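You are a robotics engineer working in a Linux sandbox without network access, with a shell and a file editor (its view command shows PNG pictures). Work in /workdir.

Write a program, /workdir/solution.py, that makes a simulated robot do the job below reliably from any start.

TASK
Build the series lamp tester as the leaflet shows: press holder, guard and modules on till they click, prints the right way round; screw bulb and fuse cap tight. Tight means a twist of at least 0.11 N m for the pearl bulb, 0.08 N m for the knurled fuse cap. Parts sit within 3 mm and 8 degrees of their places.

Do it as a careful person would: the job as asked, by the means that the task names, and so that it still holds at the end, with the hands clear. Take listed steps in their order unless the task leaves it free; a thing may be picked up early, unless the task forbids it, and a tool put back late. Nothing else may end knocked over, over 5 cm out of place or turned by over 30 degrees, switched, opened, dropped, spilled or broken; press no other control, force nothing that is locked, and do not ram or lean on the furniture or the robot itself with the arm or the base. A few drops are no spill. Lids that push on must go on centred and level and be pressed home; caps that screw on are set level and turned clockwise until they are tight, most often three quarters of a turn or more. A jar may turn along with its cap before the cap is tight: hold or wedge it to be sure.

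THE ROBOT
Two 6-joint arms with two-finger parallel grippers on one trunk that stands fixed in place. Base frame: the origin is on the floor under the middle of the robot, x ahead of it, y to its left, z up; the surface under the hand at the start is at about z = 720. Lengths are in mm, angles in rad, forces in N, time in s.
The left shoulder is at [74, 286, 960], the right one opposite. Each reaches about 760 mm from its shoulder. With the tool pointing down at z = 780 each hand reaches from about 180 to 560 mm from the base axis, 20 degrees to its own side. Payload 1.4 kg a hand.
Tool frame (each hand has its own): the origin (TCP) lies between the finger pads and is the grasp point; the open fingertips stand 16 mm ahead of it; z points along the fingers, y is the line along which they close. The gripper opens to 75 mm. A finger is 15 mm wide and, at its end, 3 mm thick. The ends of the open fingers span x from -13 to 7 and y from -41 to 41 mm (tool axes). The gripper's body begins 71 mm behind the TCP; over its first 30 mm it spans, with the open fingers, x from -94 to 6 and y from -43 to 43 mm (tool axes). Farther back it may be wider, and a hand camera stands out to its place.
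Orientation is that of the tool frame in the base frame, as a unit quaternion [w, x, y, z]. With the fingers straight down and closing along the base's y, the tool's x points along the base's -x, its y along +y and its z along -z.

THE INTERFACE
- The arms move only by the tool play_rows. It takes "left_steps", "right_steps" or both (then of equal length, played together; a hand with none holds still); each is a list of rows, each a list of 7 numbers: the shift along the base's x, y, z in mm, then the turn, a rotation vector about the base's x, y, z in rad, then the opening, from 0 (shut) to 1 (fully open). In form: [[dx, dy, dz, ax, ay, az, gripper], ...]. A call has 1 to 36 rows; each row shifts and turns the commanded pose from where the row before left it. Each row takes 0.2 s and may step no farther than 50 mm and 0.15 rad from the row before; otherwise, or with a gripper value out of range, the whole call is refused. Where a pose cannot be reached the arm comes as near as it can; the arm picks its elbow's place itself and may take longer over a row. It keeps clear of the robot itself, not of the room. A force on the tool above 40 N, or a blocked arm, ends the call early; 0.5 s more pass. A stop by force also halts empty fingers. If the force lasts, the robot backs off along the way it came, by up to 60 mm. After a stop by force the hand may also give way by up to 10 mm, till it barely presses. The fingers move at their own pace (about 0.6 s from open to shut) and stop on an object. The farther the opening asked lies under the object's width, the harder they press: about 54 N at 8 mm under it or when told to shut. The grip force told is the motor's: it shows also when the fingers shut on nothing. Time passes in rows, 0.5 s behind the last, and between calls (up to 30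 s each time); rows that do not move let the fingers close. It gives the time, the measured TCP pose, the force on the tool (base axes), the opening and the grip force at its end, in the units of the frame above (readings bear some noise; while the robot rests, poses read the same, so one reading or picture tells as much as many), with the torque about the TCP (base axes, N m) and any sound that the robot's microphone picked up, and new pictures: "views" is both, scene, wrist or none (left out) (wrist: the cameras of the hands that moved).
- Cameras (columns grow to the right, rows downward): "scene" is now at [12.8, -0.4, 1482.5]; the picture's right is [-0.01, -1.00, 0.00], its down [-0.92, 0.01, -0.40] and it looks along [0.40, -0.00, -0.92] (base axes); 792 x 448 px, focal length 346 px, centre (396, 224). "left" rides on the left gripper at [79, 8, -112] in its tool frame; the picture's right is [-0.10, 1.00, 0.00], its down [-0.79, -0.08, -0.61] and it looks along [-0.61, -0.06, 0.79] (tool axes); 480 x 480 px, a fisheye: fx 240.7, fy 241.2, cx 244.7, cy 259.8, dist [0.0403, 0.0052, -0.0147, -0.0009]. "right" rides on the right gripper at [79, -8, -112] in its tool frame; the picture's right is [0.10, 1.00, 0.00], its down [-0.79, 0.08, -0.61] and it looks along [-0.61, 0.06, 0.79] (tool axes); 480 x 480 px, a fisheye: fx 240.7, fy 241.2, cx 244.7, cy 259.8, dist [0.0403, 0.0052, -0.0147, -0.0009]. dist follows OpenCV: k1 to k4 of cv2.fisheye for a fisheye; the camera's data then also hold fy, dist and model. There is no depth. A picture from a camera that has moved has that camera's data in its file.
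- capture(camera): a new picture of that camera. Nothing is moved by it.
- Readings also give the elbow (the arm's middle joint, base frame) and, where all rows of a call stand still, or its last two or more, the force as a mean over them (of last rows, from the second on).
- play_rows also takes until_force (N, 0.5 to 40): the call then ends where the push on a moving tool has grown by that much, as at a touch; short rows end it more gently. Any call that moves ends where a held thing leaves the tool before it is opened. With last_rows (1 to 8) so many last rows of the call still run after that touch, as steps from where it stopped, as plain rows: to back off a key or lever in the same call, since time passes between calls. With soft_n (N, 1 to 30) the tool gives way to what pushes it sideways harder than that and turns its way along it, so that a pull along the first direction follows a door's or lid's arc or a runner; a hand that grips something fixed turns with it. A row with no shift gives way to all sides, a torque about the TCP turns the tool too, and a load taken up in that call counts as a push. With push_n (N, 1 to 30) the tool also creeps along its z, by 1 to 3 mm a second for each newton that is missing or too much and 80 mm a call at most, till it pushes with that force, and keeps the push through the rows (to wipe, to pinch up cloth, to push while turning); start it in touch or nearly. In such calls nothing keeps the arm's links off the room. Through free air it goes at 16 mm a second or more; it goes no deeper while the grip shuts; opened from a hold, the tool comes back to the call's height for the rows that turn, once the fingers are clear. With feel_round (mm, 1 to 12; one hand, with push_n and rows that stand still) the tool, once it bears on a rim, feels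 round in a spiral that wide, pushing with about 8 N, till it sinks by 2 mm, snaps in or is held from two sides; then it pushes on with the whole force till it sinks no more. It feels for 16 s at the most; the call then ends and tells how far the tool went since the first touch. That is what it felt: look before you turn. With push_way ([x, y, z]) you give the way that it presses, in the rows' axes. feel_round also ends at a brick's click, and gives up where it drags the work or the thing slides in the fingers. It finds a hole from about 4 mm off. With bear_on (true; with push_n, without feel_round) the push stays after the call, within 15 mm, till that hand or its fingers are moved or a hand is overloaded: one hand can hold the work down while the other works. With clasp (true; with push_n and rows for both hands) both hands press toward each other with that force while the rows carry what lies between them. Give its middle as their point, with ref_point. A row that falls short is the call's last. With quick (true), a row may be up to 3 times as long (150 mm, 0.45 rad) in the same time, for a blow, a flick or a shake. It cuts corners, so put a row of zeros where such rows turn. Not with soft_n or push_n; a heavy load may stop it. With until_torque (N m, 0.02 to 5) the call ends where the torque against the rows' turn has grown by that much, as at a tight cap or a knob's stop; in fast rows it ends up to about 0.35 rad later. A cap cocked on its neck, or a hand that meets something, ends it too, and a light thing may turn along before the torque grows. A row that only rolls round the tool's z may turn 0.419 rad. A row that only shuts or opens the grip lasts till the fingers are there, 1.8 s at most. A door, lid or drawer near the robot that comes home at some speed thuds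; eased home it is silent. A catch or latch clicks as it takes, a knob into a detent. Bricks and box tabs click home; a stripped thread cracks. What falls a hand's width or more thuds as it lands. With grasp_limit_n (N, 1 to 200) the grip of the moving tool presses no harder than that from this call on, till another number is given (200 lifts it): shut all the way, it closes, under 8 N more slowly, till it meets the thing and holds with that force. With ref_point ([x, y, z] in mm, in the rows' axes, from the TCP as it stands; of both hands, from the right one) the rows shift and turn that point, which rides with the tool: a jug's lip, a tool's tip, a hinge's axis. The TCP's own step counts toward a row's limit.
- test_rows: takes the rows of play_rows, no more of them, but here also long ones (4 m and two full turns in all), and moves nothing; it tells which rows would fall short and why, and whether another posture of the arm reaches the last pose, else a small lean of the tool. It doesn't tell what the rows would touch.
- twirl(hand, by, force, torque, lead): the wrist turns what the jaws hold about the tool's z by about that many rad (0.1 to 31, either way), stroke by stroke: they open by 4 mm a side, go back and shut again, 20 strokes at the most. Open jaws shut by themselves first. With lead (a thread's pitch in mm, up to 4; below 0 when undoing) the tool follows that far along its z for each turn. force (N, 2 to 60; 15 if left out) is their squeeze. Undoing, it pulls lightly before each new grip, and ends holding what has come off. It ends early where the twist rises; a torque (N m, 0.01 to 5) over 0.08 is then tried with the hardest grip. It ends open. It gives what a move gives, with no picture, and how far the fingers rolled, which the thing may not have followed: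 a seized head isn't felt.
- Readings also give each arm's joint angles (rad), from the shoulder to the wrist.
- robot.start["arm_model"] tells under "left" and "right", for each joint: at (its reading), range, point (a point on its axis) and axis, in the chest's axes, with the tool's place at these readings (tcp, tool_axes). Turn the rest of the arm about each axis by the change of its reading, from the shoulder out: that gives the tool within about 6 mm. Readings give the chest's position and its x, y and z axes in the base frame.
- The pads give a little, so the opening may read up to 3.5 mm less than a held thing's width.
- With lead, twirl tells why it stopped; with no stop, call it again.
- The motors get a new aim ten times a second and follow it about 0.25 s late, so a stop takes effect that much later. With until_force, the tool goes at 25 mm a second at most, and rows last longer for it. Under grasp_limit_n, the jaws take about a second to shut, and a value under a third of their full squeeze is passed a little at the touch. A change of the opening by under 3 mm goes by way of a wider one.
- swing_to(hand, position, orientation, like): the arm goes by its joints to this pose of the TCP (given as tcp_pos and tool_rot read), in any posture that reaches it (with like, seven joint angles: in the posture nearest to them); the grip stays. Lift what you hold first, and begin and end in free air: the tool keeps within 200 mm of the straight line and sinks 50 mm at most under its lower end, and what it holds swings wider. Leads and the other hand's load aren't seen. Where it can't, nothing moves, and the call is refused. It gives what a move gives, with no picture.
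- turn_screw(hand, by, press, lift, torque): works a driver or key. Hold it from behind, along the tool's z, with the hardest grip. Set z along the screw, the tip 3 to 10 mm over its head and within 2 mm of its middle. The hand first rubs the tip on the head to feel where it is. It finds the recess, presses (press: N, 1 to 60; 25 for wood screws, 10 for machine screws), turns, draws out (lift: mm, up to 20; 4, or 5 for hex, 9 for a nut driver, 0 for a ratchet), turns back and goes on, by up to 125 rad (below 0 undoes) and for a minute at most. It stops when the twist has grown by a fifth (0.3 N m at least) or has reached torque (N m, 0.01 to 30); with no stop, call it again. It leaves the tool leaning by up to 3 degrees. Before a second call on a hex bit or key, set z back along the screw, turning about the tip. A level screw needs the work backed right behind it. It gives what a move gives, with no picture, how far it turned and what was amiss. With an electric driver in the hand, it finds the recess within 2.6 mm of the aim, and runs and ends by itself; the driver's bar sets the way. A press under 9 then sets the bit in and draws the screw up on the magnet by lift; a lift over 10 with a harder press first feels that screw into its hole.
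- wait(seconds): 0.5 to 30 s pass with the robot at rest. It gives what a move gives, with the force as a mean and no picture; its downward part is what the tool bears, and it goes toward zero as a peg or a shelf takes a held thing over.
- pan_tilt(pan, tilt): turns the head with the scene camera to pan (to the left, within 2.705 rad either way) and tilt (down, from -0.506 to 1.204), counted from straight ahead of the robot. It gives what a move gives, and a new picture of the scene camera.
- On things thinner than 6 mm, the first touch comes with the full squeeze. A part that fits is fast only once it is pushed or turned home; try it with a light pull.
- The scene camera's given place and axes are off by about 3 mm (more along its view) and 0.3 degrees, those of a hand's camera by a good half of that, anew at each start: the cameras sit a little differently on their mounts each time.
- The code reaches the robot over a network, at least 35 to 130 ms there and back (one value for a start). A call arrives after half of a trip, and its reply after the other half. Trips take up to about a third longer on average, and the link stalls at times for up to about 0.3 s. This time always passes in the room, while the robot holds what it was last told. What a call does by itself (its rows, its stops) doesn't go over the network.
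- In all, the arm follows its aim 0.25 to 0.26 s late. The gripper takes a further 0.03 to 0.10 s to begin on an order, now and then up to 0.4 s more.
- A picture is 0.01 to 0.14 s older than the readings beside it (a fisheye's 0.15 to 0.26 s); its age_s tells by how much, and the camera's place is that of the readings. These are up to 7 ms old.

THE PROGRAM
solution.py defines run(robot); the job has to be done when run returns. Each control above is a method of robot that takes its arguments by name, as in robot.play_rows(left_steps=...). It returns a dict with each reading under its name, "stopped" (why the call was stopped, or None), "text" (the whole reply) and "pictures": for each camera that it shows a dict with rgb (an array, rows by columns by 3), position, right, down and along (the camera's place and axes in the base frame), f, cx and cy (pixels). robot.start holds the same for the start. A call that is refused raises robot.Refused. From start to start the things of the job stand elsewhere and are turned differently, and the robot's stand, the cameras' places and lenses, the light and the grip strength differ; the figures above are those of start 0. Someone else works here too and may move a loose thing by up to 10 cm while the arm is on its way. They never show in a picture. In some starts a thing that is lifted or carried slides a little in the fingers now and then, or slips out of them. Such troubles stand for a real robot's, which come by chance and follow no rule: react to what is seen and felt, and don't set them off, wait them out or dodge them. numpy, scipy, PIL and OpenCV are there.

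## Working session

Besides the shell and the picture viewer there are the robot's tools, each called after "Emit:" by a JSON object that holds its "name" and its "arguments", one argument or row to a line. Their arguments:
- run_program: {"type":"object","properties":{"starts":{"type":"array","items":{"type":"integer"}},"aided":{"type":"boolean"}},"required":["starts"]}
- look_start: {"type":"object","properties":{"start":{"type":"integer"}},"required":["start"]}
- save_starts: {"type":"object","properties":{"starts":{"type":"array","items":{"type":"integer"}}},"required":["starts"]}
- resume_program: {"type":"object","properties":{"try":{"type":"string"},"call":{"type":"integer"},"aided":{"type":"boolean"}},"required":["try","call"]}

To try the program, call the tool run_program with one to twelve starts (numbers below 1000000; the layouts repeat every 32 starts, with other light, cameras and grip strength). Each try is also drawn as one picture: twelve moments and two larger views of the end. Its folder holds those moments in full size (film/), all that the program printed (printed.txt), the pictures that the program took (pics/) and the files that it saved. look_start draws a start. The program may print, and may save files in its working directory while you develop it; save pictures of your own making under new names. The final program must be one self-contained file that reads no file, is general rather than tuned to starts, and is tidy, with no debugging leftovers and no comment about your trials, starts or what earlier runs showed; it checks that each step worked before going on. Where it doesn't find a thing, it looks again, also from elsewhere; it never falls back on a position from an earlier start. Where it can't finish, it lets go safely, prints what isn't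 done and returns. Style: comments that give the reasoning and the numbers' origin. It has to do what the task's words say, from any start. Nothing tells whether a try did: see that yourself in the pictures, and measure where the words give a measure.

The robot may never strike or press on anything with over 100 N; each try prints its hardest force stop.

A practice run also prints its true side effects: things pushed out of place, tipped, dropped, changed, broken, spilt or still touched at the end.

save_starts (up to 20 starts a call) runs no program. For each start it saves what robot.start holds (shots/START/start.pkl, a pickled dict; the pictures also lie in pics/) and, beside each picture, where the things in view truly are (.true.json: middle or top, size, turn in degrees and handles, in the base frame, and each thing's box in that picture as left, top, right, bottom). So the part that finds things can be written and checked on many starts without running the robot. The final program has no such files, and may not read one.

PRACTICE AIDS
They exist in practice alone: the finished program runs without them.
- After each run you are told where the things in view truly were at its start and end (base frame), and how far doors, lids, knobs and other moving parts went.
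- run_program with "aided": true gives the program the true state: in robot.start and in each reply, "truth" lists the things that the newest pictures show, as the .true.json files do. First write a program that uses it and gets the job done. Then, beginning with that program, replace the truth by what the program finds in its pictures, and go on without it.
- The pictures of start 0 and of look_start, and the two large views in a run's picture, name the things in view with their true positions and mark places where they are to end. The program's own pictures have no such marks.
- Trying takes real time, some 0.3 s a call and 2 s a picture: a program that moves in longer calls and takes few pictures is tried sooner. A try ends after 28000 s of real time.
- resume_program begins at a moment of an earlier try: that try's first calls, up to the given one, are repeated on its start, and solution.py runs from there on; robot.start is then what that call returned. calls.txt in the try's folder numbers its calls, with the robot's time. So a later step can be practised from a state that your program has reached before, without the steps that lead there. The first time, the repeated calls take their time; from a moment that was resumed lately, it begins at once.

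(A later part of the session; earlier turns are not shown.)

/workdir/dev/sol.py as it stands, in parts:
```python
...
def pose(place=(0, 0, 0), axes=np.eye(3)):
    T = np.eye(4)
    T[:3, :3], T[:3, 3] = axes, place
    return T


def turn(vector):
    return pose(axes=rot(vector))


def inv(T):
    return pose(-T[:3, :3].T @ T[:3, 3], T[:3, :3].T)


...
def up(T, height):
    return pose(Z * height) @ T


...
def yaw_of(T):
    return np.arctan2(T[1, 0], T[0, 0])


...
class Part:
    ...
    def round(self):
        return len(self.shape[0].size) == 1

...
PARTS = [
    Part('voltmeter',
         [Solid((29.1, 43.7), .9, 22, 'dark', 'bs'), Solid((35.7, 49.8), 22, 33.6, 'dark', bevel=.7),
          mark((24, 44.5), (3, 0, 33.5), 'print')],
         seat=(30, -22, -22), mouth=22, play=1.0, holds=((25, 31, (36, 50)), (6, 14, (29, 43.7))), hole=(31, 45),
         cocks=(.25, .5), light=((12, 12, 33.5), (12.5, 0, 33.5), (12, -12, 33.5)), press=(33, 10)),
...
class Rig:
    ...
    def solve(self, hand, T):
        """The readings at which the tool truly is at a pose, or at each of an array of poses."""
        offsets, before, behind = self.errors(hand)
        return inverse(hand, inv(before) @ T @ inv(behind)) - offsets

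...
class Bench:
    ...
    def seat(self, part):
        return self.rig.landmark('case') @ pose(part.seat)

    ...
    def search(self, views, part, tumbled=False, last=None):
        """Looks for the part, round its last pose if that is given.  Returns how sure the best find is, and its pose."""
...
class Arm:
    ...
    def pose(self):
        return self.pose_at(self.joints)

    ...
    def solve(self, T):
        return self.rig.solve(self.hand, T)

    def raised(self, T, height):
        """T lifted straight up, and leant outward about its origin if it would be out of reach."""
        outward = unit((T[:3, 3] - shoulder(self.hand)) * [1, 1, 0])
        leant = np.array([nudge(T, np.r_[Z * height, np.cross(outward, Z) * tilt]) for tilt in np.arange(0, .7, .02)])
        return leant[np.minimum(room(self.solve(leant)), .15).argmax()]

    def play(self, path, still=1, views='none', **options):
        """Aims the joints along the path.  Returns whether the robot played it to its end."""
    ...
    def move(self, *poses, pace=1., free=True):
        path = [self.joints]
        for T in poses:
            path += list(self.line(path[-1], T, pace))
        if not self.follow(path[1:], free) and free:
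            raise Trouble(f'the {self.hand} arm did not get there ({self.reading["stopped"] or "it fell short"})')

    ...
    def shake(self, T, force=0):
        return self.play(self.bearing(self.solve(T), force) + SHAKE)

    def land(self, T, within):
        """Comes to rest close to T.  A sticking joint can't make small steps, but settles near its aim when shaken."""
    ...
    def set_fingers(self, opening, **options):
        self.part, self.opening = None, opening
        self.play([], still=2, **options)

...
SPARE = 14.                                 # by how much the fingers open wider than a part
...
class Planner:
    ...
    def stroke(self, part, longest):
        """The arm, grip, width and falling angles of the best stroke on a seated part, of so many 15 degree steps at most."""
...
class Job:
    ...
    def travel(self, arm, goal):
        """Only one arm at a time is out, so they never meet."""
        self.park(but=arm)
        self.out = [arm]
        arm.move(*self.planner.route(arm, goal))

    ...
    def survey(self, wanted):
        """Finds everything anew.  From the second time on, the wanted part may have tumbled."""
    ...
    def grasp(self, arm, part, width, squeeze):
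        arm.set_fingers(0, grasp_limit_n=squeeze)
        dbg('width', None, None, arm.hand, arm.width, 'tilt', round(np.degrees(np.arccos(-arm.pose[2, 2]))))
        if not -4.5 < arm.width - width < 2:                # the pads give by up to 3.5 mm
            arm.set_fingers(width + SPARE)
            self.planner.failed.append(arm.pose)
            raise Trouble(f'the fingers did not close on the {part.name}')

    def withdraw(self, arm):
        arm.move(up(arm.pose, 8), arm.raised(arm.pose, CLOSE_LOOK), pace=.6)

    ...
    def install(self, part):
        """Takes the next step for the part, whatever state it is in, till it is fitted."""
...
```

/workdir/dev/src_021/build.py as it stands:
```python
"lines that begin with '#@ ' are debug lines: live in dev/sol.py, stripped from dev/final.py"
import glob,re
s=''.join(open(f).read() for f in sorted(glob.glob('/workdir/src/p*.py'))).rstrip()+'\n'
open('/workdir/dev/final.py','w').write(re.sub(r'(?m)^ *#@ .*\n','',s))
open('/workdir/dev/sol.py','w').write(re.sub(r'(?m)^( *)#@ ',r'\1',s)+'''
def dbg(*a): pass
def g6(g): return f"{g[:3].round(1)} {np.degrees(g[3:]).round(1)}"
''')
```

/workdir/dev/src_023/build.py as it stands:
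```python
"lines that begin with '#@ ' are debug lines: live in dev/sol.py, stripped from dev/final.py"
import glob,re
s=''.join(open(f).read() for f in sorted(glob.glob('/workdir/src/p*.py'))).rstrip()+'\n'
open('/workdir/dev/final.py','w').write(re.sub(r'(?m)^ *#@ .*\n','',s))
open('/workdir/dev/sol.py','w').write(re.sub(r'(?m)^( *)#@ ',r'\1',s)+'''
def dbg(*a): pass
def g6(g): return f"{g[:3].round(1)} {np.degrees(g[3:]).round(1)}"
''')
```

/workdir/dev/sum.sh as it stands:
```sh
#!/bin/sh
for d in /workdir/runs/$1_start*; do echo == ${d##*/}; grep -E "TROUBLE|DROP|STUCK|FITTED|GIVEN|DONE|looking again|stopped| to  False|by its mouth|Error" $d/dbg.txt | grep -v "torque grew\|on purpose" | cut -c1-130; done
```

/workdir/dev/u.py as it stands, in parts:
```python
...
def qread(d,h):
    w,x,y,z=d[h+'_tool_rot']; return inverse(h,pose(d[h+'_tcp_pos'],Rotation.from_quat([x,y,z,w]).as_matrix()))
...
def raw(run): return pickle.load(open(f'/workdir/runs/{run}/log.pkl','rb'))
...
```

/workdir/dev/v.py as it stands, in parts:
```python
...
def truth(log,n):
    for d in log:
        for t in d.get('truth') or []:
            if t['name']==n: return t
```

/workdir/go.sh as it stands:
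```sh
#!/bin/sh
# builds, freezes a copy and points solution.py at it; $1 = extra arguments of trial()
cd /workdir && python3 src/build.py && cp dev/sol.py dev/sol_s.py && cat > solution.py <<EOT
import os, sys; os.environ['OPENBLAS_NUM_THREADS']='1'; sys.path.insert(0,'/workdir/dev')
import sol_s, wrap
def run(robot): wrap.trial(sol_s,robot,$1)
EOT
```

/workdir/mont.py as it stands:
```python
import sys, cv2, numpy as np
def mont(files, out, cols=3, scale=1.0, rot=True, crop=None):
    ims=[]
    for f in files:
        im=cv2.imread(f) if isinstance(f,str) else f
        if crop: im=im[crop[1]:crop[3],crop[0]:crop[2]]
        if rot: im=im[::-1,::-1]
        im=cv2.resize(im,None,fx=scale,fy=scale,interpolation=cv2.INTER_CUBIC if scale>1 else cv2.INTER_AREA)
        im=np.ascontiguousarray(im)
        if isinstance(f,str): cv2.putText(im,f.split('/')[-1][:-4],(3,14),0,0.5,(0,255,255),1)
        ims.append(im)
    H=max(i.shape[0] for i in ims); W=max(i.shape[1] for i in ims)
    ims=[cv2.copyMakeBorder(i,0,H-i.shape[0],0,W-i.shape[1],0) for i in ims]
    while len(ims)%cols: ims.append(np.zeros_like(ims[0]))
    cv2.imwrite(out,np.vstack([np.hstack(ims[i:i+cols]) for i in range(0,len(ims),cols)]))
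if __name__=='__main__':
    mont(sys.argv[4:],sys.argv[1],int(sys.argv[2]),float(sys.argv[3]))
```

```bash
cd /workdir; dev/sum.sh 027; grep -h "stroke" runs/027_start28[23]/dbg.txt | cut -c1-170 | tail -50
```

```text
== 027_start265
   [83 press_home] stopped in row 6 (right hand): the arm was blocked; the commanded pose is now the measured one ['heard: snap', 
DONE 8 sim 876.5 wall 1199 cpu 118 MB 257
== 027_start267
30 t84 to  False [ 340. -300.  720.] [0. 0. 1.] 
the guard does not show in the fingers; looking again
the guard does not show in the fingers; looking again
DONE 8 sim 1041.1 wall 1470 cpu 174 MB 312
== 027_start282
DONE 8 sim 865.0 wall 1221 cpu 111 MB 252
== 027_start283
153 t343 close fuse cap 0.30 by its mouth | err [3.5 3.5 0.5] yaw 153 tilt 0/15
155 t352 close fuse cap 0.34 by its mouth | err [ 1.8  4.1 -1.7] yaw 153 tilt 0/15
DONE 8 sim 873.7 wall 1218 cpu 113 MB 250
== 027_start284
DONE 8 sim 768.6 wall 1095 cpu 103 MB 249
== 027_start285
the switch is not between the fingers; looking again
DONE 8 sim 839.3 wall 1092 cpu 113 MB 252
== 027_start286
DONE 8 sim 815.2 wall 1082 cpu 106 MB 252
== 027_start287
DONE 8 sim 769.8 wall 1027 cpu 100 MB 250
176 t403 stroke fuse cap True 1.83 of 1.83 h 4.1 w 20.8 25.0 [0.2, -0.05, 0.02] | true [0. 0. 4.] yaw 150 tilt 0
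180 t418 stroke fuse cap True 1.82 of 1.83 h 3.7 w 21.3 23.3 [0.03, 0.04, 0.03] | true [0. 0. 4.] yaw 46 tilt 0
184 t433 stroke fuse cap True 1.83 of 1.83 h 3.2 w 20.9 25.1 [0.23, -0.12, 0.04] | true [0. 0. 3.] yaw -59 tilt 0
188 t448 stroke fuse cap True 1.83 of 1.83 h 2.7 w 21.0 24.4 [0.08, -0.06, 0.03] | true [0. 0. 3.] yaw -162 tilt 0
192 t462 stroke fuse cap True 1.82 of 1.83 h 2.3 w 21.0 24.2 [0.08, -0.07, 0.02] | true [0. 0. 2.] yaw 93 tilt 0
196 t477 stroke fuse cap True 1.83 of 1.83 h 1.8 w 21.1 24.3 [0.13, 0.03, 0.05] | true [0. 0. 2.] yaw -10 tilt 0
200 t491 stroke fuse cap True 1.83 of 1.83 h 1.3 w 21.1 23.5 [0.28, -0.14, 0.04] | true [0. 0. 1.] yaw -116 tilt 0
204 t507 stroke fuse cap True 1.83 of 1.83 h 0.9 w 20.9 24.7 [0.22, -0.05, 0.1] | true [0. 0. 1.] yaw 141 tilt 0
208 t523 stroke fuse cap True 1.83 of 1.83 h 0.4 w 20.7 26.0 [0.22, -0.1, 0.06] | true [0. 0. 1.] yaw 34 tilt 0
212 t538 stroke fuse cap True 1.83 of 1.83 h 0 w 21.3 24.6 [0.14, -0.04, 0.04] | true [0. 0. 0.] yaw -69 tilt 0
216 t551 stroke fuse cap False 0.56 of 1.83 h 0 w 20.7 26.1 [0.04, 0.03, -0.03] | true [0. 0. 0.] yaw -102 tilt 0
220 t557 stroke fuse cap False 0.1 of 1.83 h 0 w 20.8 23.6 [-0.04, 0.03, -0.16] | true [0. 0. 0.] yaw -107 tilt 0
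277 t683 stroke bulb True 1.84 of 1.83 h 7.7 w 42.8 11.8 [0.12, 0.38, 0.06] | true [0. 0. 8.] yaw -83 tilt 0
281 t697 stroke bulb True 1.84 of 1.83 h 6.7 w 43.3 13.4 [0.04, 0.1, 0.03] | true [0. 0. 7.] yaw 172 tilt 0
285 t711 stroke bulb True 1.83 of 1.83 h 5.6 w 43.2 12.6 [0.05, 0.14, 0.02] | true [0. 0. 6.] yaw 67 tilt 0
289 t725 stroke bulb True 1.84 of 1.83 h 4.6 w 42.8 12.4 [0.03, 0.0, 0.07] | true [0. 0. 5.] yaw -38 tilt 0
293 t740 stroke bulb True 1.83 of 1.83 h 3.5 w 43.0 10.2 [-0.03, -0.04, 0.07] | true [0. 0. 4.] yaw -142 tilt 0
297 t754 stroke bulb True 1.84 of 1.83 h 2.4 w 43.0 13.2 [0.1, 0.21, 0.03] | true [0. 0. 3.] yaw 113 tilt 0
301 t768 stroke bulb True 1.84 of 1.83 h 1.4 w 42.9 13.2 [0.06, 0.13, 0.05] | true [0. 0. 2.] yaw 9 tilt 0
305 t784 stroke bulb True 1.84 of 1.83 h 0.3 w 42.7 12.4 [-0.04, -0.33, -0.01] | true [0. 0. 1.] yaw -96 tilt 0
309 t797 stroke bulb False 0.9 of 1.83 h 0 w 42.8 12.8 [0.0, -0.07, -0.16] | true [0. 0. 0.] yaw -147 tilt 0
313 t804 stroke bulb False 0.1 of 1.83 h 0 w 43.1 13.2 [-0.06, 0.01, -0.18] | true [0. 0. 0.] yaw -152 tilt 0
158 t365 stroke fuse cap True 1.83 of 1.83 h 4.8 w 21.0 27.5 [0.02, 0.0, 0.01] | true [-3.  2.  7.] yaw 113 tilt 3
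162 t380 stroke fuse cap True 1.83 of 1.83 h 4.3 w 20.9 28.2 [0.17, -0.1, 0.03] | true [0. 0. 4.] yaw 42 tilt 0
166 t394 stroke fuse cap True 1.83 of 1.83 h 3.9 w 20.9 27.9 [0.2, -0.14, 0.03] | true [0. 0. 4.] yaw -61 tilt 0
170 t409 stroke fuse cap True 1.84 of 1.83 h 3.4 w 21.1 28.7 [0.15, -0.17, 0.06] | true [0. 0. 3.] yaw -166 tilt 0
174 t423 stroke fuse cap True 1.84 of 1.83 h 2.9 w 20.8 28.6 [0.25, -0.14, 0.04] | true [0. 0. 3.] yaw 90 tilt 0
178 t437 stroke fuse cap True 1.83 of 1.83 h 2.5 w 21.0 28.6 [0.24, -0.08, 0.05] | true [0. 0. 2.] yaw -15 tilt 0
182 t453 stroke fuse cap True 1.83 of 1.83 h 2.0 w 20.7 27.7 [0.09, -0.25, 0.03] | true [ 0. -1.  2.] yaw -120 tilt 0
186 t467 stroke fuse cap True 1.83 of 1.83 h 1.5 w 21.1 28.7 [0.08, -0.2, 0.04] | true [ 0. -1.  1.] yaw 136 tilt 0
190 t482 stroke fuse cap True 1.83 of 1.83 h 1.1 w 20.8 28.8 [0.24, -0.15, 0.04] | true [0. 0. 1.] yaw 31 tilt 0
194 t496 stroke fuse cap True 1.83 of 1.83 h 0.6 w 21.3 28.1 [0.19, -0.18, 0.03] | true [0. 0. 1.] yaw -73 tilt 0
198 t510 stroke fuse cap True 1.84 of 1.83 h 0.1 w 20.9 27.9 [0.2, -0.27, 0.03] | true [0. 0. 0.] yaw -179 tilt 0
202 t521 stroke fuse cap False 0.39 of 1.83 h 0 w 20.9 28.7 [0.04, 0.12, -0.12] | true [0. 0. 0.] yaw 159 tilt 0
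268 t675 stroke bulb True 1.56 of 1.57 h 9.6 w 42.6 12.5 [-0.25, 0.13, 0.06] | true [ 0. -1.  8.] yaw 64 tilt 0
272 t688 stroke bulb True 1.57 of 1.57 h 8.7 w 43.1 14.0 [0.14, -0.05, 0.09] | true [0. 0. 7.] yaw -27 tilt 0
276 t701 stroke bulb True 1.57 of 1.57 h 7.8 w 42.5 12.6 [0.23, -0.11, 0.07] | true [0. 0. 6.] yaw -117 tilt 0
280 t715 stroke bulb True 1.57 of 1.57 h 6.9 w 43.0 15.0 [0.01, -0.01, 0.03] | true [ 0. -1.  5.] yaw 153 tilt 0
284 t728 stroke bulb True 1.56 of 1.57 h 6.0 w 42.7 13.8 [0.0, -0.03, 0.05] | true [ 0. -1.  5.] yaw 63 tilt 0
288 t742 stroke bulb True 1.57 of 1.57 h 5.1 w 42.8 15.3 [0.16, -0.13, 0.04] | true [0. 0. 4.] yaw -27 tilt 0
292 t756 stroke bulb True 1.57 of 1.57 h 4.2 w 42.3 13.5 [0.05, 0.05, 0.04] | true [0. 0. 3.] yaw -117 tilt 0
296 t768 stroke bulb True 1.57 of 1.57 h 3.3 w 42.8 14.8 [0.03, 0.01, 0.04] | true [ 0. -1.  2.] yaw 153 tilt 0
300 t782 stroke bulb True 1.57 of 1.57 h 2.4 w 42.6 13.7 [0.27, -0.09, 0.04] | true [0. 0. 1.] yaw 63 tilt 0
304 t796 stroke bulb True 1.56 of 1.57 h 1.5 w 42.9 15.1 [0.15, 0.01, 0.2] | true [0. 0. 0.] yaw -27 tilt 0
308 t805 stroke bulb False 0.02 of 1.57 h 0.6 w 42.8 15.1 [0.04, -0.17, -0.26] | true [ 0. -1.  0.] yaw -24 tilt 0
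```

```bash
cd /workdir; python3 - <<'E'
import glob,re
for f in sorted(glob.glob('runs/02[0567]_start*/dbg.txt')):
    L=[l for l in open(f) if ' stroke ' in l]
    out=[]
    for name in ('fuse cap','bulb'):
        S=[l for l in L if f'stroke {name}' in l]
        s=''
        for a,b in zip(S,S[1:]):
            if 'False' in b:
                ya,yb=(int(re.search(r'yaw (-?\d+)',x).group(1)) for x in (a,b))
                t=float(re.search(r'False (-?[\d.]+)',b).group(1)); tz=re.search(r', (-?[\d.]+)\] \|',b).group(1)
                s+=f' [tool {t*57.3:.0f} true {(ya-yb+30)%360-30} tz {tz}]'
        out.append(f'{name[-4:]}{s:62s}')
    print(f.split('/')[1][:12].ljust(12),*out)
E
grep -n -B3 -A3 "blocked" runs/027_start265/dbg.txt | cut -c1-260; grep -n -B6 -A1 "does not show" runs/027_start267/dbg.txt | cut -c1-200;  grep -n -B3 -A6 "not between" runs/027_start285/dbg.txt | cut -c1-200
```

```text
020_start105  cap [tool 83 true 83 tz -0.13] [tool 7 true 5 tz -0.12]           bulb [tool 88 true 88 tz -0.08] [tool 7 true 5 tz -0.24]          
020_start107  cap [tool 26 true 26 tz -0.13]                                    bulb [tool 63 true 62 tz -0.1] [tool 1 true -3 tz -0.2]           
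020_start109  cap [tool 23 true 23 tz -0.13]                                    bulb [tool 87 true 86 tz -0.19] [tool 6 true 3 tz -0.21]          
020_start110  cap [tool 32 true 32 tz -0.13] [tool 4 true 4 tz -0.14]           bulb [tool 54 true 53 tz -0.17] [tool 5 true 5 tz -0.18]          
020_start111  cap [tool 6 true 5 tz -0.13]                                      bulb [tool 5 true 4 tz -0.23]                                     
020_start115  cap                                                               bulb                                                              
020_start123  cap [tool 28 true 27 tz -0.12]                                    bulb [tool 84 true 84 tz -0.15] [tool 7 true 5 tz -0.16]          
020_start96   cap [tool 26 true 25 tz -0.1]                                     bulb [tool 49 true 50 tz -0.1] [tool 5 true 5 tz -0.23]           
025_start257  cap [tool 26 true 25 tz 0.0]                                      bulb [tool 50 true 51 tz -0.17] [tool 5 true 5 tz -0.22]          
025_start258  cap [tool 15 true 16 tz -0.14]                                    bulb [tool 53 true 53 tz -0.09] [tool 6 true 5 tz -0.21]          
025_start259  cap [tool 26 true 26 tz -0.12]                                    bulb [tool 54 true 54 tz -0.17] [tool 3 true 4 tz -0.16]          
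025_start260  cap [tool 23 true 24 tz -0.1]                                     bulb [tool 53 true 54 tz -0.16] [tool 4 true 1 tz -0.2]           
025_start261  cap [tool 18 true 17 tz -0.12]                                    bulb [tool 52 true 52 tz -0.18] [tool 5 true 4 tz -0.16]          
025_start262  cap [tool 32 true 32 tz 0.01] [tool 1 true -1 tz -0.12]           bulb [tool 50 true 51 tz -0.11] [tool 3 true 3 tz -0.17]          
025_start263  cap [tool 22 true 22 tz -0.06]                                    bulb [tool 3 true -2 tz -0.22]                                    
025_start272  cap [tool 33 true 27 tz -0.18] [tool 6 true 2 tz -0.14]           bulb [tool 58 true 58 tz -0.18] [tool 3 true 3 tz -0.2]           
026_start273  cap [tool 24 true 24 tz -0.09]                                    bulb [tool 57 true 57 tz -0.18] [tool 4 true 3 tz -0.21]          
026_start274  cap [tool 17 true 16 tz -0.15]                                    bulb [tool 52 true 52 tz -0.15] [tool 6 true 5 tz -0.19]          
026_start276  cap [tool 24 true 22 tz -0.1]                                     bulb [tool 56 true 55 tz -0.15] [tool 3 true 4 tz -0.15]          
026_start277  cap [tool 28 true 28 tz -0.05]                                    bulb [tool 54 true 52 tz -0.16] [tool 5 true 5 tz -0.24]          
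026_start278  cap [tool 32 true 30 tz -0.18] [tool 3 true -3 tz -0.18]          bulb [tool 53 true 53 tz -0.13] [tool 6 true 5 tz -0.19]          
026_start279  cap [tool 32 true 32 tz -0.16] [tool 3 true 1 tz -0.17]           bulb [tool 61 true 60 tz -0.15] [tool 2 true -2 tz -0.19]         
026_start280  cap [tool 34 true 34 tz -0.18] [tool 6 true 4 tz -0.17]           bulb [tool 57 true 56 tz -0.18] [tool 3 true 3 tz -0.15]          
026_start281  cap [tool 21 true 20 tz -0.16]                                    bulb [tool 56 true 56 tz -0.15] [tool 5 true 4 tz -0.16]          
027_start265  cap [tool 79 true 80 tz -0.11] [tool 5 true 6 tz -0.21]           bulb [tool 2 true -1 tz -0.25]                                    
027_start267  cap [tool 23 true 23 tz -0.09]                                    bulb [tool 53 true 53 tz -0.14] [tool 7 true 5 tz -0.24]          
027_start282  cap [tool 32 true 33 tz -0.03] [tool 6 true 5 tz -0.16]           bulb [tool 52 true 51 tz -0.16] [tool 6 true 5 tz -0.18]          
027_start283  cap [tool 22 true 22 tz -0.12]                                    bulb [tool 1 true -3 tz -0.26]                                    
027_start284  cap [tool 15 true 15 tz -0.04]                                    bulb [tool 6 true 2 tz -0.21]                                     
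027_start285  cap [tool 18 true 18 tz -0.15]                                    bulb [tool 89 true 89 tz 0.01] [tool 2 true -2 tz -0.17]          
027_start286  cap [tool 24 true 22 tz -0.12]                                    bulb [tool 56 true 55 tz -0.21] [tool 5 true 2 tz -0.18]          
027_start287  cap [tool 26 true 26 tz -0.15]                                    bulb [tool 51 true 51 tz -0.14] [tool 7 true 7 tz -0.2]           
46-80 t191 went  [0.6 0.6 6.4] [ 0.  -0.3  0.2] 
47-81 t193 push  8 False 792.7 
48-82 t194 push  14 False 789.2 
49:   [83 press_home] stopped in row 6 (right hand): the arm was blocked; the commanded pose is now the measured one ['heard: snap', 'stopped in row 6 (right hand): the arm was blocked; the commanded pose is now the measured one']
50-83 t197 push  20 True 787.4 
51-87 t202 check switch 0.95/76 merit 0.60 [ 0.1 -0.2  1.2] [ 0.   0.  -0.2] | true [0. 0. 0.] yaw 0 tilt 1
52-the switch is fitted
194-the bulb is fitted
195-321 t814 close guard 0.43 | err [-0.8  3.4 -0.6] yaw 3 tilt 1/0
196-324 t820 at guard 0.69/268 moved [-0.2  0.3  0.3] [ 0.1 -0.1 -0. ] arm off [-0.1  0.1 -0.3] [-0.4  0.6  0.1] | err [-1.   3.7 -0.3] yaw 3 tilt 1/0
197-325 t822 width  left 53.2 tilt 36 
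198-326 t823 to  True [578.  68. 775.] [0. 0. 1.] 
199-328 t828 in hand  0.36/217 [ 1.6 -0.8  0.6] [ 1.1 -1.3  0. ] 
200:the guard does not show in the fingers; looking again
201-346 t866 to  True [576.  70. 775.] [0. 0. 1.] 
202-348 t894 in hand  0.38/218 [ 0.9 -1.2  0.7] [-0.4 -0.8  0. ] 
203:the guard does not show in the fingers; looking again
204-371 t970 in hand  0.78/230 [-1.4 -6.9  0.1] [-6.5  1.6  0.1] 
26-48 t118 close switch 0.44 | err [-0.7 -0.4  0.7] yaw -0 tilt 0/0
27-48 t118 print switch 0.61 | err [-0.8 -0.4  0.7] yaw -0 tilt 0/0
28-51 t124 at switch 0.17/175 moved [-1.7 -2.1 -1.1] [ 0.2 -0.  -0.2] arm off [1.4 1.7 1.5] [-0.2 -0.1  0.1] | err [ 2.5 68.5 -0.4] yaw -16 tilt 0/0
29:the switch is not between the fingers; looking again
30-54 t131 close switch 0.49 | err [0.2 0.4 1.3] yaw -0 tilt 0/0
31-54 t131 print switch 0.54 | err [0.2 0.4 1.7] yaw -0 tilt 0/0
32-56 t142 close switch 0.53 | err [-0.6 -0.8  1.4] yaw -0 tilt 0/0
33-56 t142 print switch 0.60 | err [-0.8 -0.8  1.7] yaw -0 tilt 0/0
34-59 t149 at switch 0.91/175 moved [ 0.5  0.4 -1.6] [ 0.1 -0.6  0. ] arm off [-1.3  0.2  1.2] [-0.1  0.9 -0. ] | err [-0.2 -0.5  0. ] yaw -0 tilt 1/0
35-63 t159 width  right 24.6 tilt 13 
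```

```bash
cd /workdir/dev; cat wrap.py; export OPENBLAS_NUM_THREADS=1; python3 - <<'E'
from u import *
log=raw('027_start283')
for i in list(range(296,316)):
    d=log[i]; T={t['name']:t for t in d.get('truth') or []}
    h='left'
    print(i,d.get('tag'),d.get('hand'),d[h+'_ft_torque'],d[h+'_grip_width'],round(np.degrees(qread(d,h)[5]),1),[ (n[:6],T[n]['yaw']) for n in ('pearl bulb','lamp holder','tester case') if n in T],(d['stopped'] or '')[:150])
print([t for t in log[-1]['truth'] if 'bulb' in t['name'] or 'cap' in t['name']])
print(log[308]['text'] if 'text' in log[308] else log[308].keys())
E
sed -n 305,312p ../runs/027_start283/calls.txt | cut -c1-400
```

```text
"dev wrapper: logs calls (with truth) while the program itself never sees the truth"
import pickle,time,cv2,sys,os
class Proxy:
    def __init__(s,robot):
        s._r=robot; s.Refused=robot.Refused; s.log=[]; s.truth={}; s.tag=''; s.t0=time.time(); s.extra=lambda:{}
        s.start=s._note('start',{},robot.start)
    def _note(s,fn,kw,r):
        for t in r.get('truth') or []: s.truth[t['name']]=t
        d={k:v for k,v in r.items() if k not in('pictures','arm_model','text')}
        hand=next((h for h in('left','right') if h+'_steps' in kw),None)
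        notes=[l for l in r.get('text','').split('\n') if not l.startswith(('time_s','left','right','chest','head','stops so far'))]
        d.update(tag=s.tag,hand=hand,fn=fn,kw=kw,notes=notes,wall=time.time()-s.t0,cpu=time.process_time(),**s.extra())
        d['pictures']={c:dict(p,rgb=cv2.imencode('.png',p['rgb'])[1]) for c,p in (r.get('pictures') or {}).items() if fn!='start'}
        s.log.append(d); s.last=d
        if fn!='start' and (r.get('stopped') or notes): print(f'   [{len(s.log)-1} {s.tag}]',r.get('stopped'),notes)
        return {k:v for k,v in r.items() if k!='truth'}
    def play_rows(s,**kw): return s._note('play_rows',kw,s._r.play_rows(**kw))
    def save(s): pickle.dump(s.log,open('log.pkl','wb'))
TN={'voltmeter':'voltmeter','switch':'switch module','outlet':'outlet module','fuse':'beige fuse','fuse cap':'knurled fuse cap','lamp holder':'lamp holder','bulb':'pearl bulb','guard':'bulb guard'}
def trial(sol,robot,only=None,body=None,cheat=False,drops=0,tries=5):
    "runs the job with logging; prints the estimates against the truth (in the case's frame)"
    import numpy as np, functools, traceback
    np.set_printoptions(linewidth=200,suppress=True,precision=2); cv2.setNumThreads(1)
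    out=sys.stdout; sys.stdout=open('dbg.txt','w',buffering=1)
    start=int(os.getcwd().split('start')[-1])
    if isinstance(only,dict): only=only.get(start)
    if isinstance(drops,dict): drops=drops.get(start,0)
    if isinstance(only,str): only=[p.name for i,p in enumerate(sol.PARTS) if str(i) in only]
    r=Proxy(robot); job=sol.Job(r); b=job.bench
    r.extra=lambda:dict(rig=b.rig.state.copy(),held={a.hand:(a.part.name,a.held) for a in job.arms if a.part},fitted=[p.name for p in b.fitted],loose={p.name:T for p,T in b.loose.items()},shade=b.table_shade,mounts=b.rig.mounts,found=list(b.found),entered={p.name:h for p,h in b.entered.items()})
    def dbg(what,part,T,*a):
        s=''
        t=part and r.truth.get(TN[part.name]); c=r.truth.get('tester case')
        if t and c:
            R=sol.rot(sol.Z*np.radians(c['yaw']+90)); p=R.T@(np.array([*t['centre'][:2],t['foot_top_z'][0]])-[*c['centre'][:2],770])
            s=f"| true {(p-part.seat).round(0)} yaw {(t['yaw']-c['yaw']+180)%360-180:.0f} tilt {t['tilt']}"
            if T is not None and what in('survey','close','print','at'):
                E=sol.inv(b.rig.landmark('case'))@T; s=f"| err {(E[:3,3]-p).round(1)} yaw {(np.degrees(sol.yaw_of(E))-t['yaw']+c['yaw']+180)%360-180:.0f} tilt {np.degrees(np.arccos(min(1,E[2,2]))):.0f}/{t['tilt']}"
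        print(f"{len(r.log)-1} t{r.last['time_s']:.0f} {what}",part.name if part else '',*a,s,flush=True)
    sol.dbg=dbg
    if cheat:
        real=b.search
        def search(views,part,tumbled=False,*a):
            t=r.truth.get(TN[part.name]); c=r.truth.get('tester case')
            if len(views)==1 or not t: return real(views,part,tumbled,*a)
            C=sol.pose([*c['centre'][:2],770],sol.rot(sol.Z*np.radians(c['yaw']+90)))
            T=b.rig.landmark('case')@sol.inv(C)@sol.pose([*t['centre'][:2],t['foot_top_z'][0]],sol.rot(sol.Z*np.radians(t['yaw']+90)))
            if t['tilt']<2: return .9,T
            return real(views,part,True,T) if tumbled or part.name not in dropped[-1:] else (0,None)
        b.search=search
    dropped=[]
    if drops:
        import random; rnd=random.Random(start); play=sol.Arm.play
        left={p.name:(drops if isinstance(drops,int) else drops.count(str(i))) for i,p in enumerate(sol.PARTS)}
        def dropping(arm,path,*a,**k):
            if arm.part and left[arm.part.name] and len(path)>5 and rnd.random()<.8:
                name=arm.part.name; left[name]-=1; dropped.append(name); play(arm,path[:rnd.randint(2,len(path))],still=0)
                dbg('DROP',arm.part,None,(arm.pose@arm.held)[:3,3].round()); arm.part=None
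                arm.opening=arm.gripped+20; play(arm,[],still=3); arm.opening=0; play(arm,[],still=2)
                raise sol.Trouble(f'the {name} was dropped on purpose')
            return play(arm,path,*a,**k)
        sol.Arm.play=dropping
    for name in 'survey approach fetch set_down insert go_in press_home let_go check press screw'.split():
        def wrap(f,name=name):
            def g(*a,**k):
                old=r.tag; r.tag=name
                try: return f(*a,**k)
                finally: r.tag=old
            return g
        setattr(job,name,wrap(getattr(job,name)))
    try:
        if body: body(job,r)
        elif only:
            job.survey(sol.PARTS[0])
            for p in sol.PARTS:
                if p.name in only:
                    job.planner.failed=[]
                    for k in range(tries):
                        try:
                            if k: job.survey(p)
                            if k>2 and job.carrier: job.set_down(job.carrier, job.planner.destination(job.carrier, job.taken_at, home=False)[0])
                            job.install(p); print('FITTED',p.name); break
                        except sol.Trouble as e: print('TROUBLE',e)
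                    else:
                        print('GIVEN UP',p.name)
                        if job.carrier or p in sol.PARTS[3:]: break
                        b.entered={}
        else: job.build()
        job.finish()
    except Exception: traceback.print_exc(file=sys.stdout)
    finally:
        print('DONE',len(b.fitted),'sim',r.last['time_s'],'wall',round(time.time()-r.t0),'cpu',round(time.process_time()),'MB',__import__('resource').getrusage(0).ru_maxrss//1024); r.save()
        sys.stdout=out; print('fitted',len(b.fitted))
296 screw right [0.0, 0.0, 0.02] 52.3 -15.1 [('pearl ', 63.0), ('lamp h', -76.0), ('tester', -90.0)] 
297 screw right [-0.01, 0.0, -0.01] 52.3 -15.1 [('pearl ', 63.0), ('lamp h', -76.0), ('tester', -90.0)] 
298 screw right [-0.01, -0.02, 0.03] 52.3 -15.1 [('pearl ', 63.0), ('lamp h', -76.0), ('tester', -90.0)] 
299 screw right [-0.03, -0.04, 0.04] 52.3 -15.1 [('pearl ', 63.0), ('lamp h', -76.0), ('tester', -90.0)] 
300 screw right [0.01, 0.0, -0.02] 52.3 -15.1 [('pearl ', -27.0), ('lamp h', -76.0), ('tester', -90.0)] 
301 screw right [0.0, -0.03, -0.01] 52.3 -15.1 [('pearl ', -27.0), ('lamp h', -76.0), ('tester', -90.0)] 
302 screw right [0.05, -0.01, -0.04] 52.3 -15.1 [('pearl ', -27.0), ('lamp h', -76.0), ('tester', -90.0)] 
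303 screw right [0.0, 0.02, 0.03] 52.3 -15.1 [('pearl ', -28.0), ('lamp h', -76.0), ('tester', -90.0)] 
304 screw right [-0.03, 0.01, -0.01] 52.3 -15.1 [('pearl ', -117.0), ('lamp h', -76.0), ('tester', -90.0)] 
305 screw right [-0.04, 0.03, 0.02] 52.3 -15.1 [('pearl ', -117.0), ('lamp h', -76.0), ('tester', -90.0)] 
306 screw right [0.01, 0.03, 0.01] 52.3 -15.1 [('pearl ', -117.0), ('lamp h', -76.0), ('tester', -90.0)] 
307 screw right [-0.02, -0.02, 0.01] 52.3 -15.0 [('pearl ', -116.0), ('lamp h', -76.0), ('tester', -90.0)] 
308 screw right [-0.02, 0.03, -0.01] 52.3 -15.0 [('pearl ', -114.0), ('lamp h', -76.0), ('tester', -90.0)] stopped in row 3 (right hand): the torque grew by the amount asked; the commanded pose is now the measured one
309 screw right [0.03, 0.0, -0.01] 52.3 -15.0 [('pearl ', -114.0), ('lamp h', -76.0), ('tester', -90.0)] 
310 screw right [0.02, -0.01, 0.01] 52.3 -15.0 [('pearl ', -114.0), ('lamp h', -76.0), ('tester', -90.0)] 
311 check right [0.01, 0.01, 0.03] 52.3 -15.0 [('pearl ', -114.0), ('lamp h', -76.0), ('tester', -90.0)] 
312 approach right [0.01, -0.01, 0.0] 52.3 -15.0 [('pearl ', -114.0), ('lamp h', -76.0), ('tester', -90.0)] 
313 approach left [0.0, 0.04, 0.03] 75.0 -52.4 [('pearl ', -114.0), ('lamp h', -76.0), ('tester', -90.0)] 
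314 approach left [0.02, 0.04, 0.06] 75.0 -52.4 [('pearl ', -114.0), ('lamp h', -76.0), ('tester', -90.0)] 
315 fetch left [-0.03, -0.02, -0.01] 68.0 -53.0 [('pearl ', -114.0), ('lamp h', -76.0), ('tester', -90.0)] 
[{'name': 'knurled fuse cap', 'centre': [548.0, -189.0, 785.0], 'size': [22.0, 22.0, 22.0], 'yaw': 69.0, 'tilt': 0, 'foot_top_z': [774.0, 796.0]}, {'name': 'pearl bulb', 'centre': [527.0, -32.0, 823.0], 'size': [44.0, 44.0, 74.0], 'yaw': -114.0, 'tilt': 0, 'foot_top_z': [786.0, 860.0]}, {'name': 'bulb guard', 'centre': [527.0, -32.0, 826.0], 'size': [56.0, 53.0, 101.0], 'yaw': -70.0, 'tilt': 0, 'foot_top_z': [775.0, 876.0]}]
dict_keys(['stopped', 'time_s', 'left_tcp_pos', 'left_tool_rot', 'left_wrist_force', 'left_ft_torque', 'left_grip_width', 'left_grip_force', 'left_joint angles', 'left_elbow', 'right_tcp_pos', 'right_tool_rot', 'right_wrist_force', 'right_ft_torque', 'right_grip_width', 'right_grip_force', 'right_joint angles', 'right_elbow', "right joints allow a turn about the tool's z of", 'chest position', 'chest axes', 'stopped in row 3 (right hand)', 'truth', 'tag', 'hand', 'fn', 'kw', 'notes', 'wall', 'cpu', 'rig', 'held', 'fitted', 'loose', 'shade', 'mounts', 'found', 'entered', 'pictures'])
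305 797.1 s play_rows
306 801.5 s play_rows
307 803.7 s play_rows
308 804.7 s play_rows
309 805.9 s play_rows
310 807.7 s play_rows
311 808.5 s play_rows
312 816.0 s play_rows
```

```bash
cd /workdir
cat > dev/exp5.py <<'E'
import os, numpy as np
def body(sol):
    from sol_s import Z,turn,up,SPARE,yaw_of,inv,PARTS
    TN={'fuse cap':'knurled fuse cap','bulb':'pearl bulb'}
    def f(job,r):
        start=int(os.getcwd().split('start')[-1]); b=job.bench
        names=('fuse','fuse cap') if start%2==0 else ('lamp holder','bulb')
        job.survey(PARTS[0])
        for p in PARTS:
            if p.name in names: job.planner.failed=[]; job.install(p); part=p
        arm,grip,width,angles=job.planner.stroke(part,7); mid=angles[len(angles)//2]; seat=b.seat(part)
        T=lambda a: seat@turn(Z*(mid-np.radians(a)))@grip
        arm.opening=width+SPARE; job.travel(arm,arm.raised(T(0),55)); arm.move(up(T(0),10),T(0),pace=.5); arm.land(T(0),.5); arm.shake(T(0))
        y0=r.truth[TN[part.name]]['yaw']; job.grasp(arm,part,width,part.thread[3]*1.5)
        base=arm.aim-arm.solve(T(0)); P0=arm.pose
        seq=list(range(0,-24,-1))+list(range(-24,14))+list(range(14,-16,-1))
        for a in seq:
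            arm.play([arm.solve(T(a))+base],still=2)
            tq=np.array(arm.reading[arm.hand+'_ft_torque']); F=np.array(arm.reading[arm.hand+'_wrist_force'])
            lever=(arm.pose[:3,3]-seat[:3,3])/1000
            print('CURVE',part.name,a,round(-np.degrees(yaw_of(arm.pose@inv(P0))),1),'true',(y0-r.truth[TN[part.name]]['yaw']+180)%360-180,'tz',tq[2],'axis',round((tq+np.cross(lever,F))[2],2),'F',F,flush=True)
        arm.set_fingers(width+SPARE); job.withdraw(arm)
    return f
E
./go.sh "body=__import__('exp5').body(sol_s)"; cat solution.py
```

```text
import os, sys; os.environ['OPENBLAS_NUM_THREADS']='1'; sys.path.insert(0,'/workdir/dev')
import sol_s, wrap
def run(robot): wrap.trial(sol_s,robot,body=__import__('exp5').body(sol_s))
```

Emit:
{"name": "run_program", "arguments": {
  "starts": [282,283,284,285],
  "aided": true
}}

```text
start 282: the program ran to its end; ended at 501 s after 238 calls; force stops 0; side effects: none; picture: runs/028_start282/film.png
truly, at the start (base frame, mm): beige fuse middle [392.0, -151.0, 739.0], turned -99.0 degrees; voltmeter middle [485.0, -252.0, 753.0], turned -99.0 degrees; switch module middle [493.0, -172.0, 754.0], turned -99.0 degrees; outlet module middle [391.0, -242.0, 751.0], turned -99.0 degrees; knurled fuse cap middle [580.0, -25.0, 731.0], turned 159.0 degrees; lamp holder middle [424.0, 429.0, 773.0], turned -60.0 degrees; pearl bulb middle [612.0, 85.0, 757.0], turned -68.0 degrees; bulb guard middle [522.0, 439.0, 794.0], turned -60.0 degrees; module pad middle [441.0, -209.0, 728.0], turned -99.0 degrees; tester case middle [465.0, 50.0, 750.0], turned -90.0 degrees; lamp parts pad middle [483.0, 417.0, 732.0], turned -60.0 degrees
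truly, at the end (base frame, mm): beige fuse middle [499.0, -37.0, 774.0], turned -173.0 degrees; voltmeter middle [485.0, -252.0, 753.0], turned -99.0 degrees; switch module middle [492.0, -172.0, 754.0], turned -99.0 degrees; outlet module middle [391.0, -242.0, 751.0], turned -99.0 degrees; knurled fuse cap middle [498.0, -38.0, 785.0], turned -175.0 degrees; lamp holder middle [424.0, 429.0, 773.0], turned -60.0 degrees; pearl bulb middle [612.0, 85.0, 757.0], turned -68.0 degrees; bulb guard middle [522.0, 439.0, 794.0], turned -60.0 degrees; lamp parts pad middle [483.0, 417.0, 732.0], turned -60.0 degrees; module pad middle [441.0, -209.0, 728.0], turned -99.0 degrees; tester case middle [465.0, 50.0, 750.0], turned -90.0 degrees
fitted 2

start 283: the program ran to its end; ended at 502 s after 239 calls; force stops 0; side effects: none; picture: runs/028_start283/film.png
truly, at the start (base frame, mm): beige fuse middle [464.0, -280.0, 739.0], turned -96.0 degrees; voltmeter middle [367.0, -241.0, 737.0], turned 5.0 degrees; switch module middle [566.0, -296.0, 754.0], turned -96.0 degrees; outlet module middle [467.0, -371.0, 751.0], turned -96.0 degrees; knurled fuse cap middle [664.0, -136.0, 731.0], turned 113.0 degrees; lamp holder middle [411.0, 315.0, 773.0], turned -106.0 degrees; pearl bulb middle [645.0, -11.0, 757.0], turned 63.0 degrees; bulb guard middle [486.0, 251.0, 794.0], turned -106.0 degrees; lamp parts pad middle [443.0, 264.0, 732.0], turned -106.0 degrees; module pad middle [516.0, -336.0, 728.0], turned -96.0 degrees
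truly, at the end (base frame, mm): beige fuse middle [464.0, -280.0, 739.0], turned -96.0 degrees; voltmeter middle [367.0, -241.0, 737.0], turned 5.0 degrees; switch module middle [566.0, -296.0, 754.0], turned -96.0 degrees; outlet module middle [467.0, -371.0, 751.0], turned -96.0 degrees; knurled fuse cap middle [664.0, -136.0, 731.0], turned 113.0 degrees; lamp holder middle [527.0, -32.0, 781.0], turned -76.0 degrees; pearl bulb middle [527.0, -32.0, 823.0], turned -95.0 degrees; bulb guard middle [486.0, 251.0, 794.0], turned -106.0 degrees; lamp parts pad middle [443.0, 264.0, 732.0], turned -106.0 degrees; module pad middle [516.0, -336.0, 728.0], turned -96.0 degrees; tester case middle [515.0, -100.0, 750.0], turned -90.0 degrees
fitted 2

start 284: the program ran to its end; ended at 436 s after 214 calls; force stops 0; side effects: none; picture: runs/028_start284/film.png
truly, at the start (base frame, mm): voltmeter middle [570.0, -285.0, 753.0], turned -90.0 degrees; switch module middle [565.0, -205.0, 754.0], turned -90.0 degrees; outlet module middle [475.0, -290.0, 751.0], turned -90.0 degrees; knurled fuse cap middle [401.0, -145.0, 731.0], turned 35.0 degrees; lamp holder middle [458.0, 396.0, 773.0], turned -94.0 degrees; pearl bulb middle [483.0, 157.0, 757.0], turned 172.0 degrees; bulb guard middle [545.0, 349.0, 794.0], turned -94.0 degrees; module pad middle [520.0, -250.0, 728.0], turned -90.0 degrees; tester case middle [515.0, 0.0, 750.0], turned -90.0 degrees; lamp parts pad middle [500.0, 353.0, 732.0], turned -94.0 degrees
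truly, at the end (base frame, mm): beige fuse middle [548.0, -88.0, 774.0], turned -150.0 degrees; voltmeter middle [570.0, -285.0, 753.0], turned -90.0 degrees; switch module middle [565.0, -205.0, 754.0], turned -90.0 degrees; outlet module middle [475.0, -290.0, 751.0], turned -90.0 degrees; knurled fuse cap middle [548.0, -88.0, 785.0], turned 110.0 degrees; lamp holder middle [458.0, 396.0, 773.0], turned -94.0 degrees; pearl bulb middle [483.0, 157.0, 757.0], turned 172.0 degrees; bulb guard middle [545.0, 349.0, 794.0], turned -94.0 degrees; lamp parts pad middle [500.0, 353.0, 732.0], turned -94.0 degrees; module pad middle [520.0, -250.0, 728.0], turned -90.0 degrees
fitted 2

start 285: the program ran to its end; ended at 459 s after 225 calls; force stops 0; side effects: none; picture: runs/028_start285/film.png
truly, at the start (base frame, mm): beige fuse middle [453.0, -249.0, 739.0], turned -86.0 degrees; voltmeter middle [566.0, -327.0, 753.0], turned -86.0 degrees; switch module middle [556.0, -248.0, 754.0], turned -86.0 degrees; outlet module middle [471.0, -338.0, 751.0], turned -86.0 degrees; knurled fuse cap middle [621.0, -47.0, 731.0], turned 134.0 degrees; lamp holder middle [385.0, 389.0, 773.0], turned -97.0 degrees; pearl bulb middle [629.0, 103.0, 757.0], turned 79.0 degrees; bulb guard middle [470.0, 339.0, 794.0], turned -97.0 degrees; lamp parts pad middle [425.0, 344.0, 732.0], turned -97.0 degrees; module pad middle [514.0, -296.0, 728.0], turned -86.0 degrees; tester case middle [515.0, -50.0, 750.0], turned -90.0 degrees
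truly, at the end (base frame, mm): voltmeter middle [566.0, -327.0, 753.0], turned -86.0 degrees; switch module middle [556.0, -248.0, 754.0], turned -86.0 degrees; outlet module middle [471.0, -338.0, 751.0], turned -86.0 degrees; knurled fuse cap middle [621.0, -47.0, 731.0], turned 134.0 degrees; lamp holder middle [527.0, 18.0, 781.0], turned -80.0 degrees; pearl bulb middle [527.0, 18.0, 823.0], turned -75.0 degrees; bulb guard middle [470.0, 339.0, 794.0], turned -97.0 degrees; lamp parts pad middle [425.0, 344.0, 732.0], turned -97.0 degrees; module pad middle [514.0, -296.0, 728.0], turned -86.0 degrees
fitted 2
```

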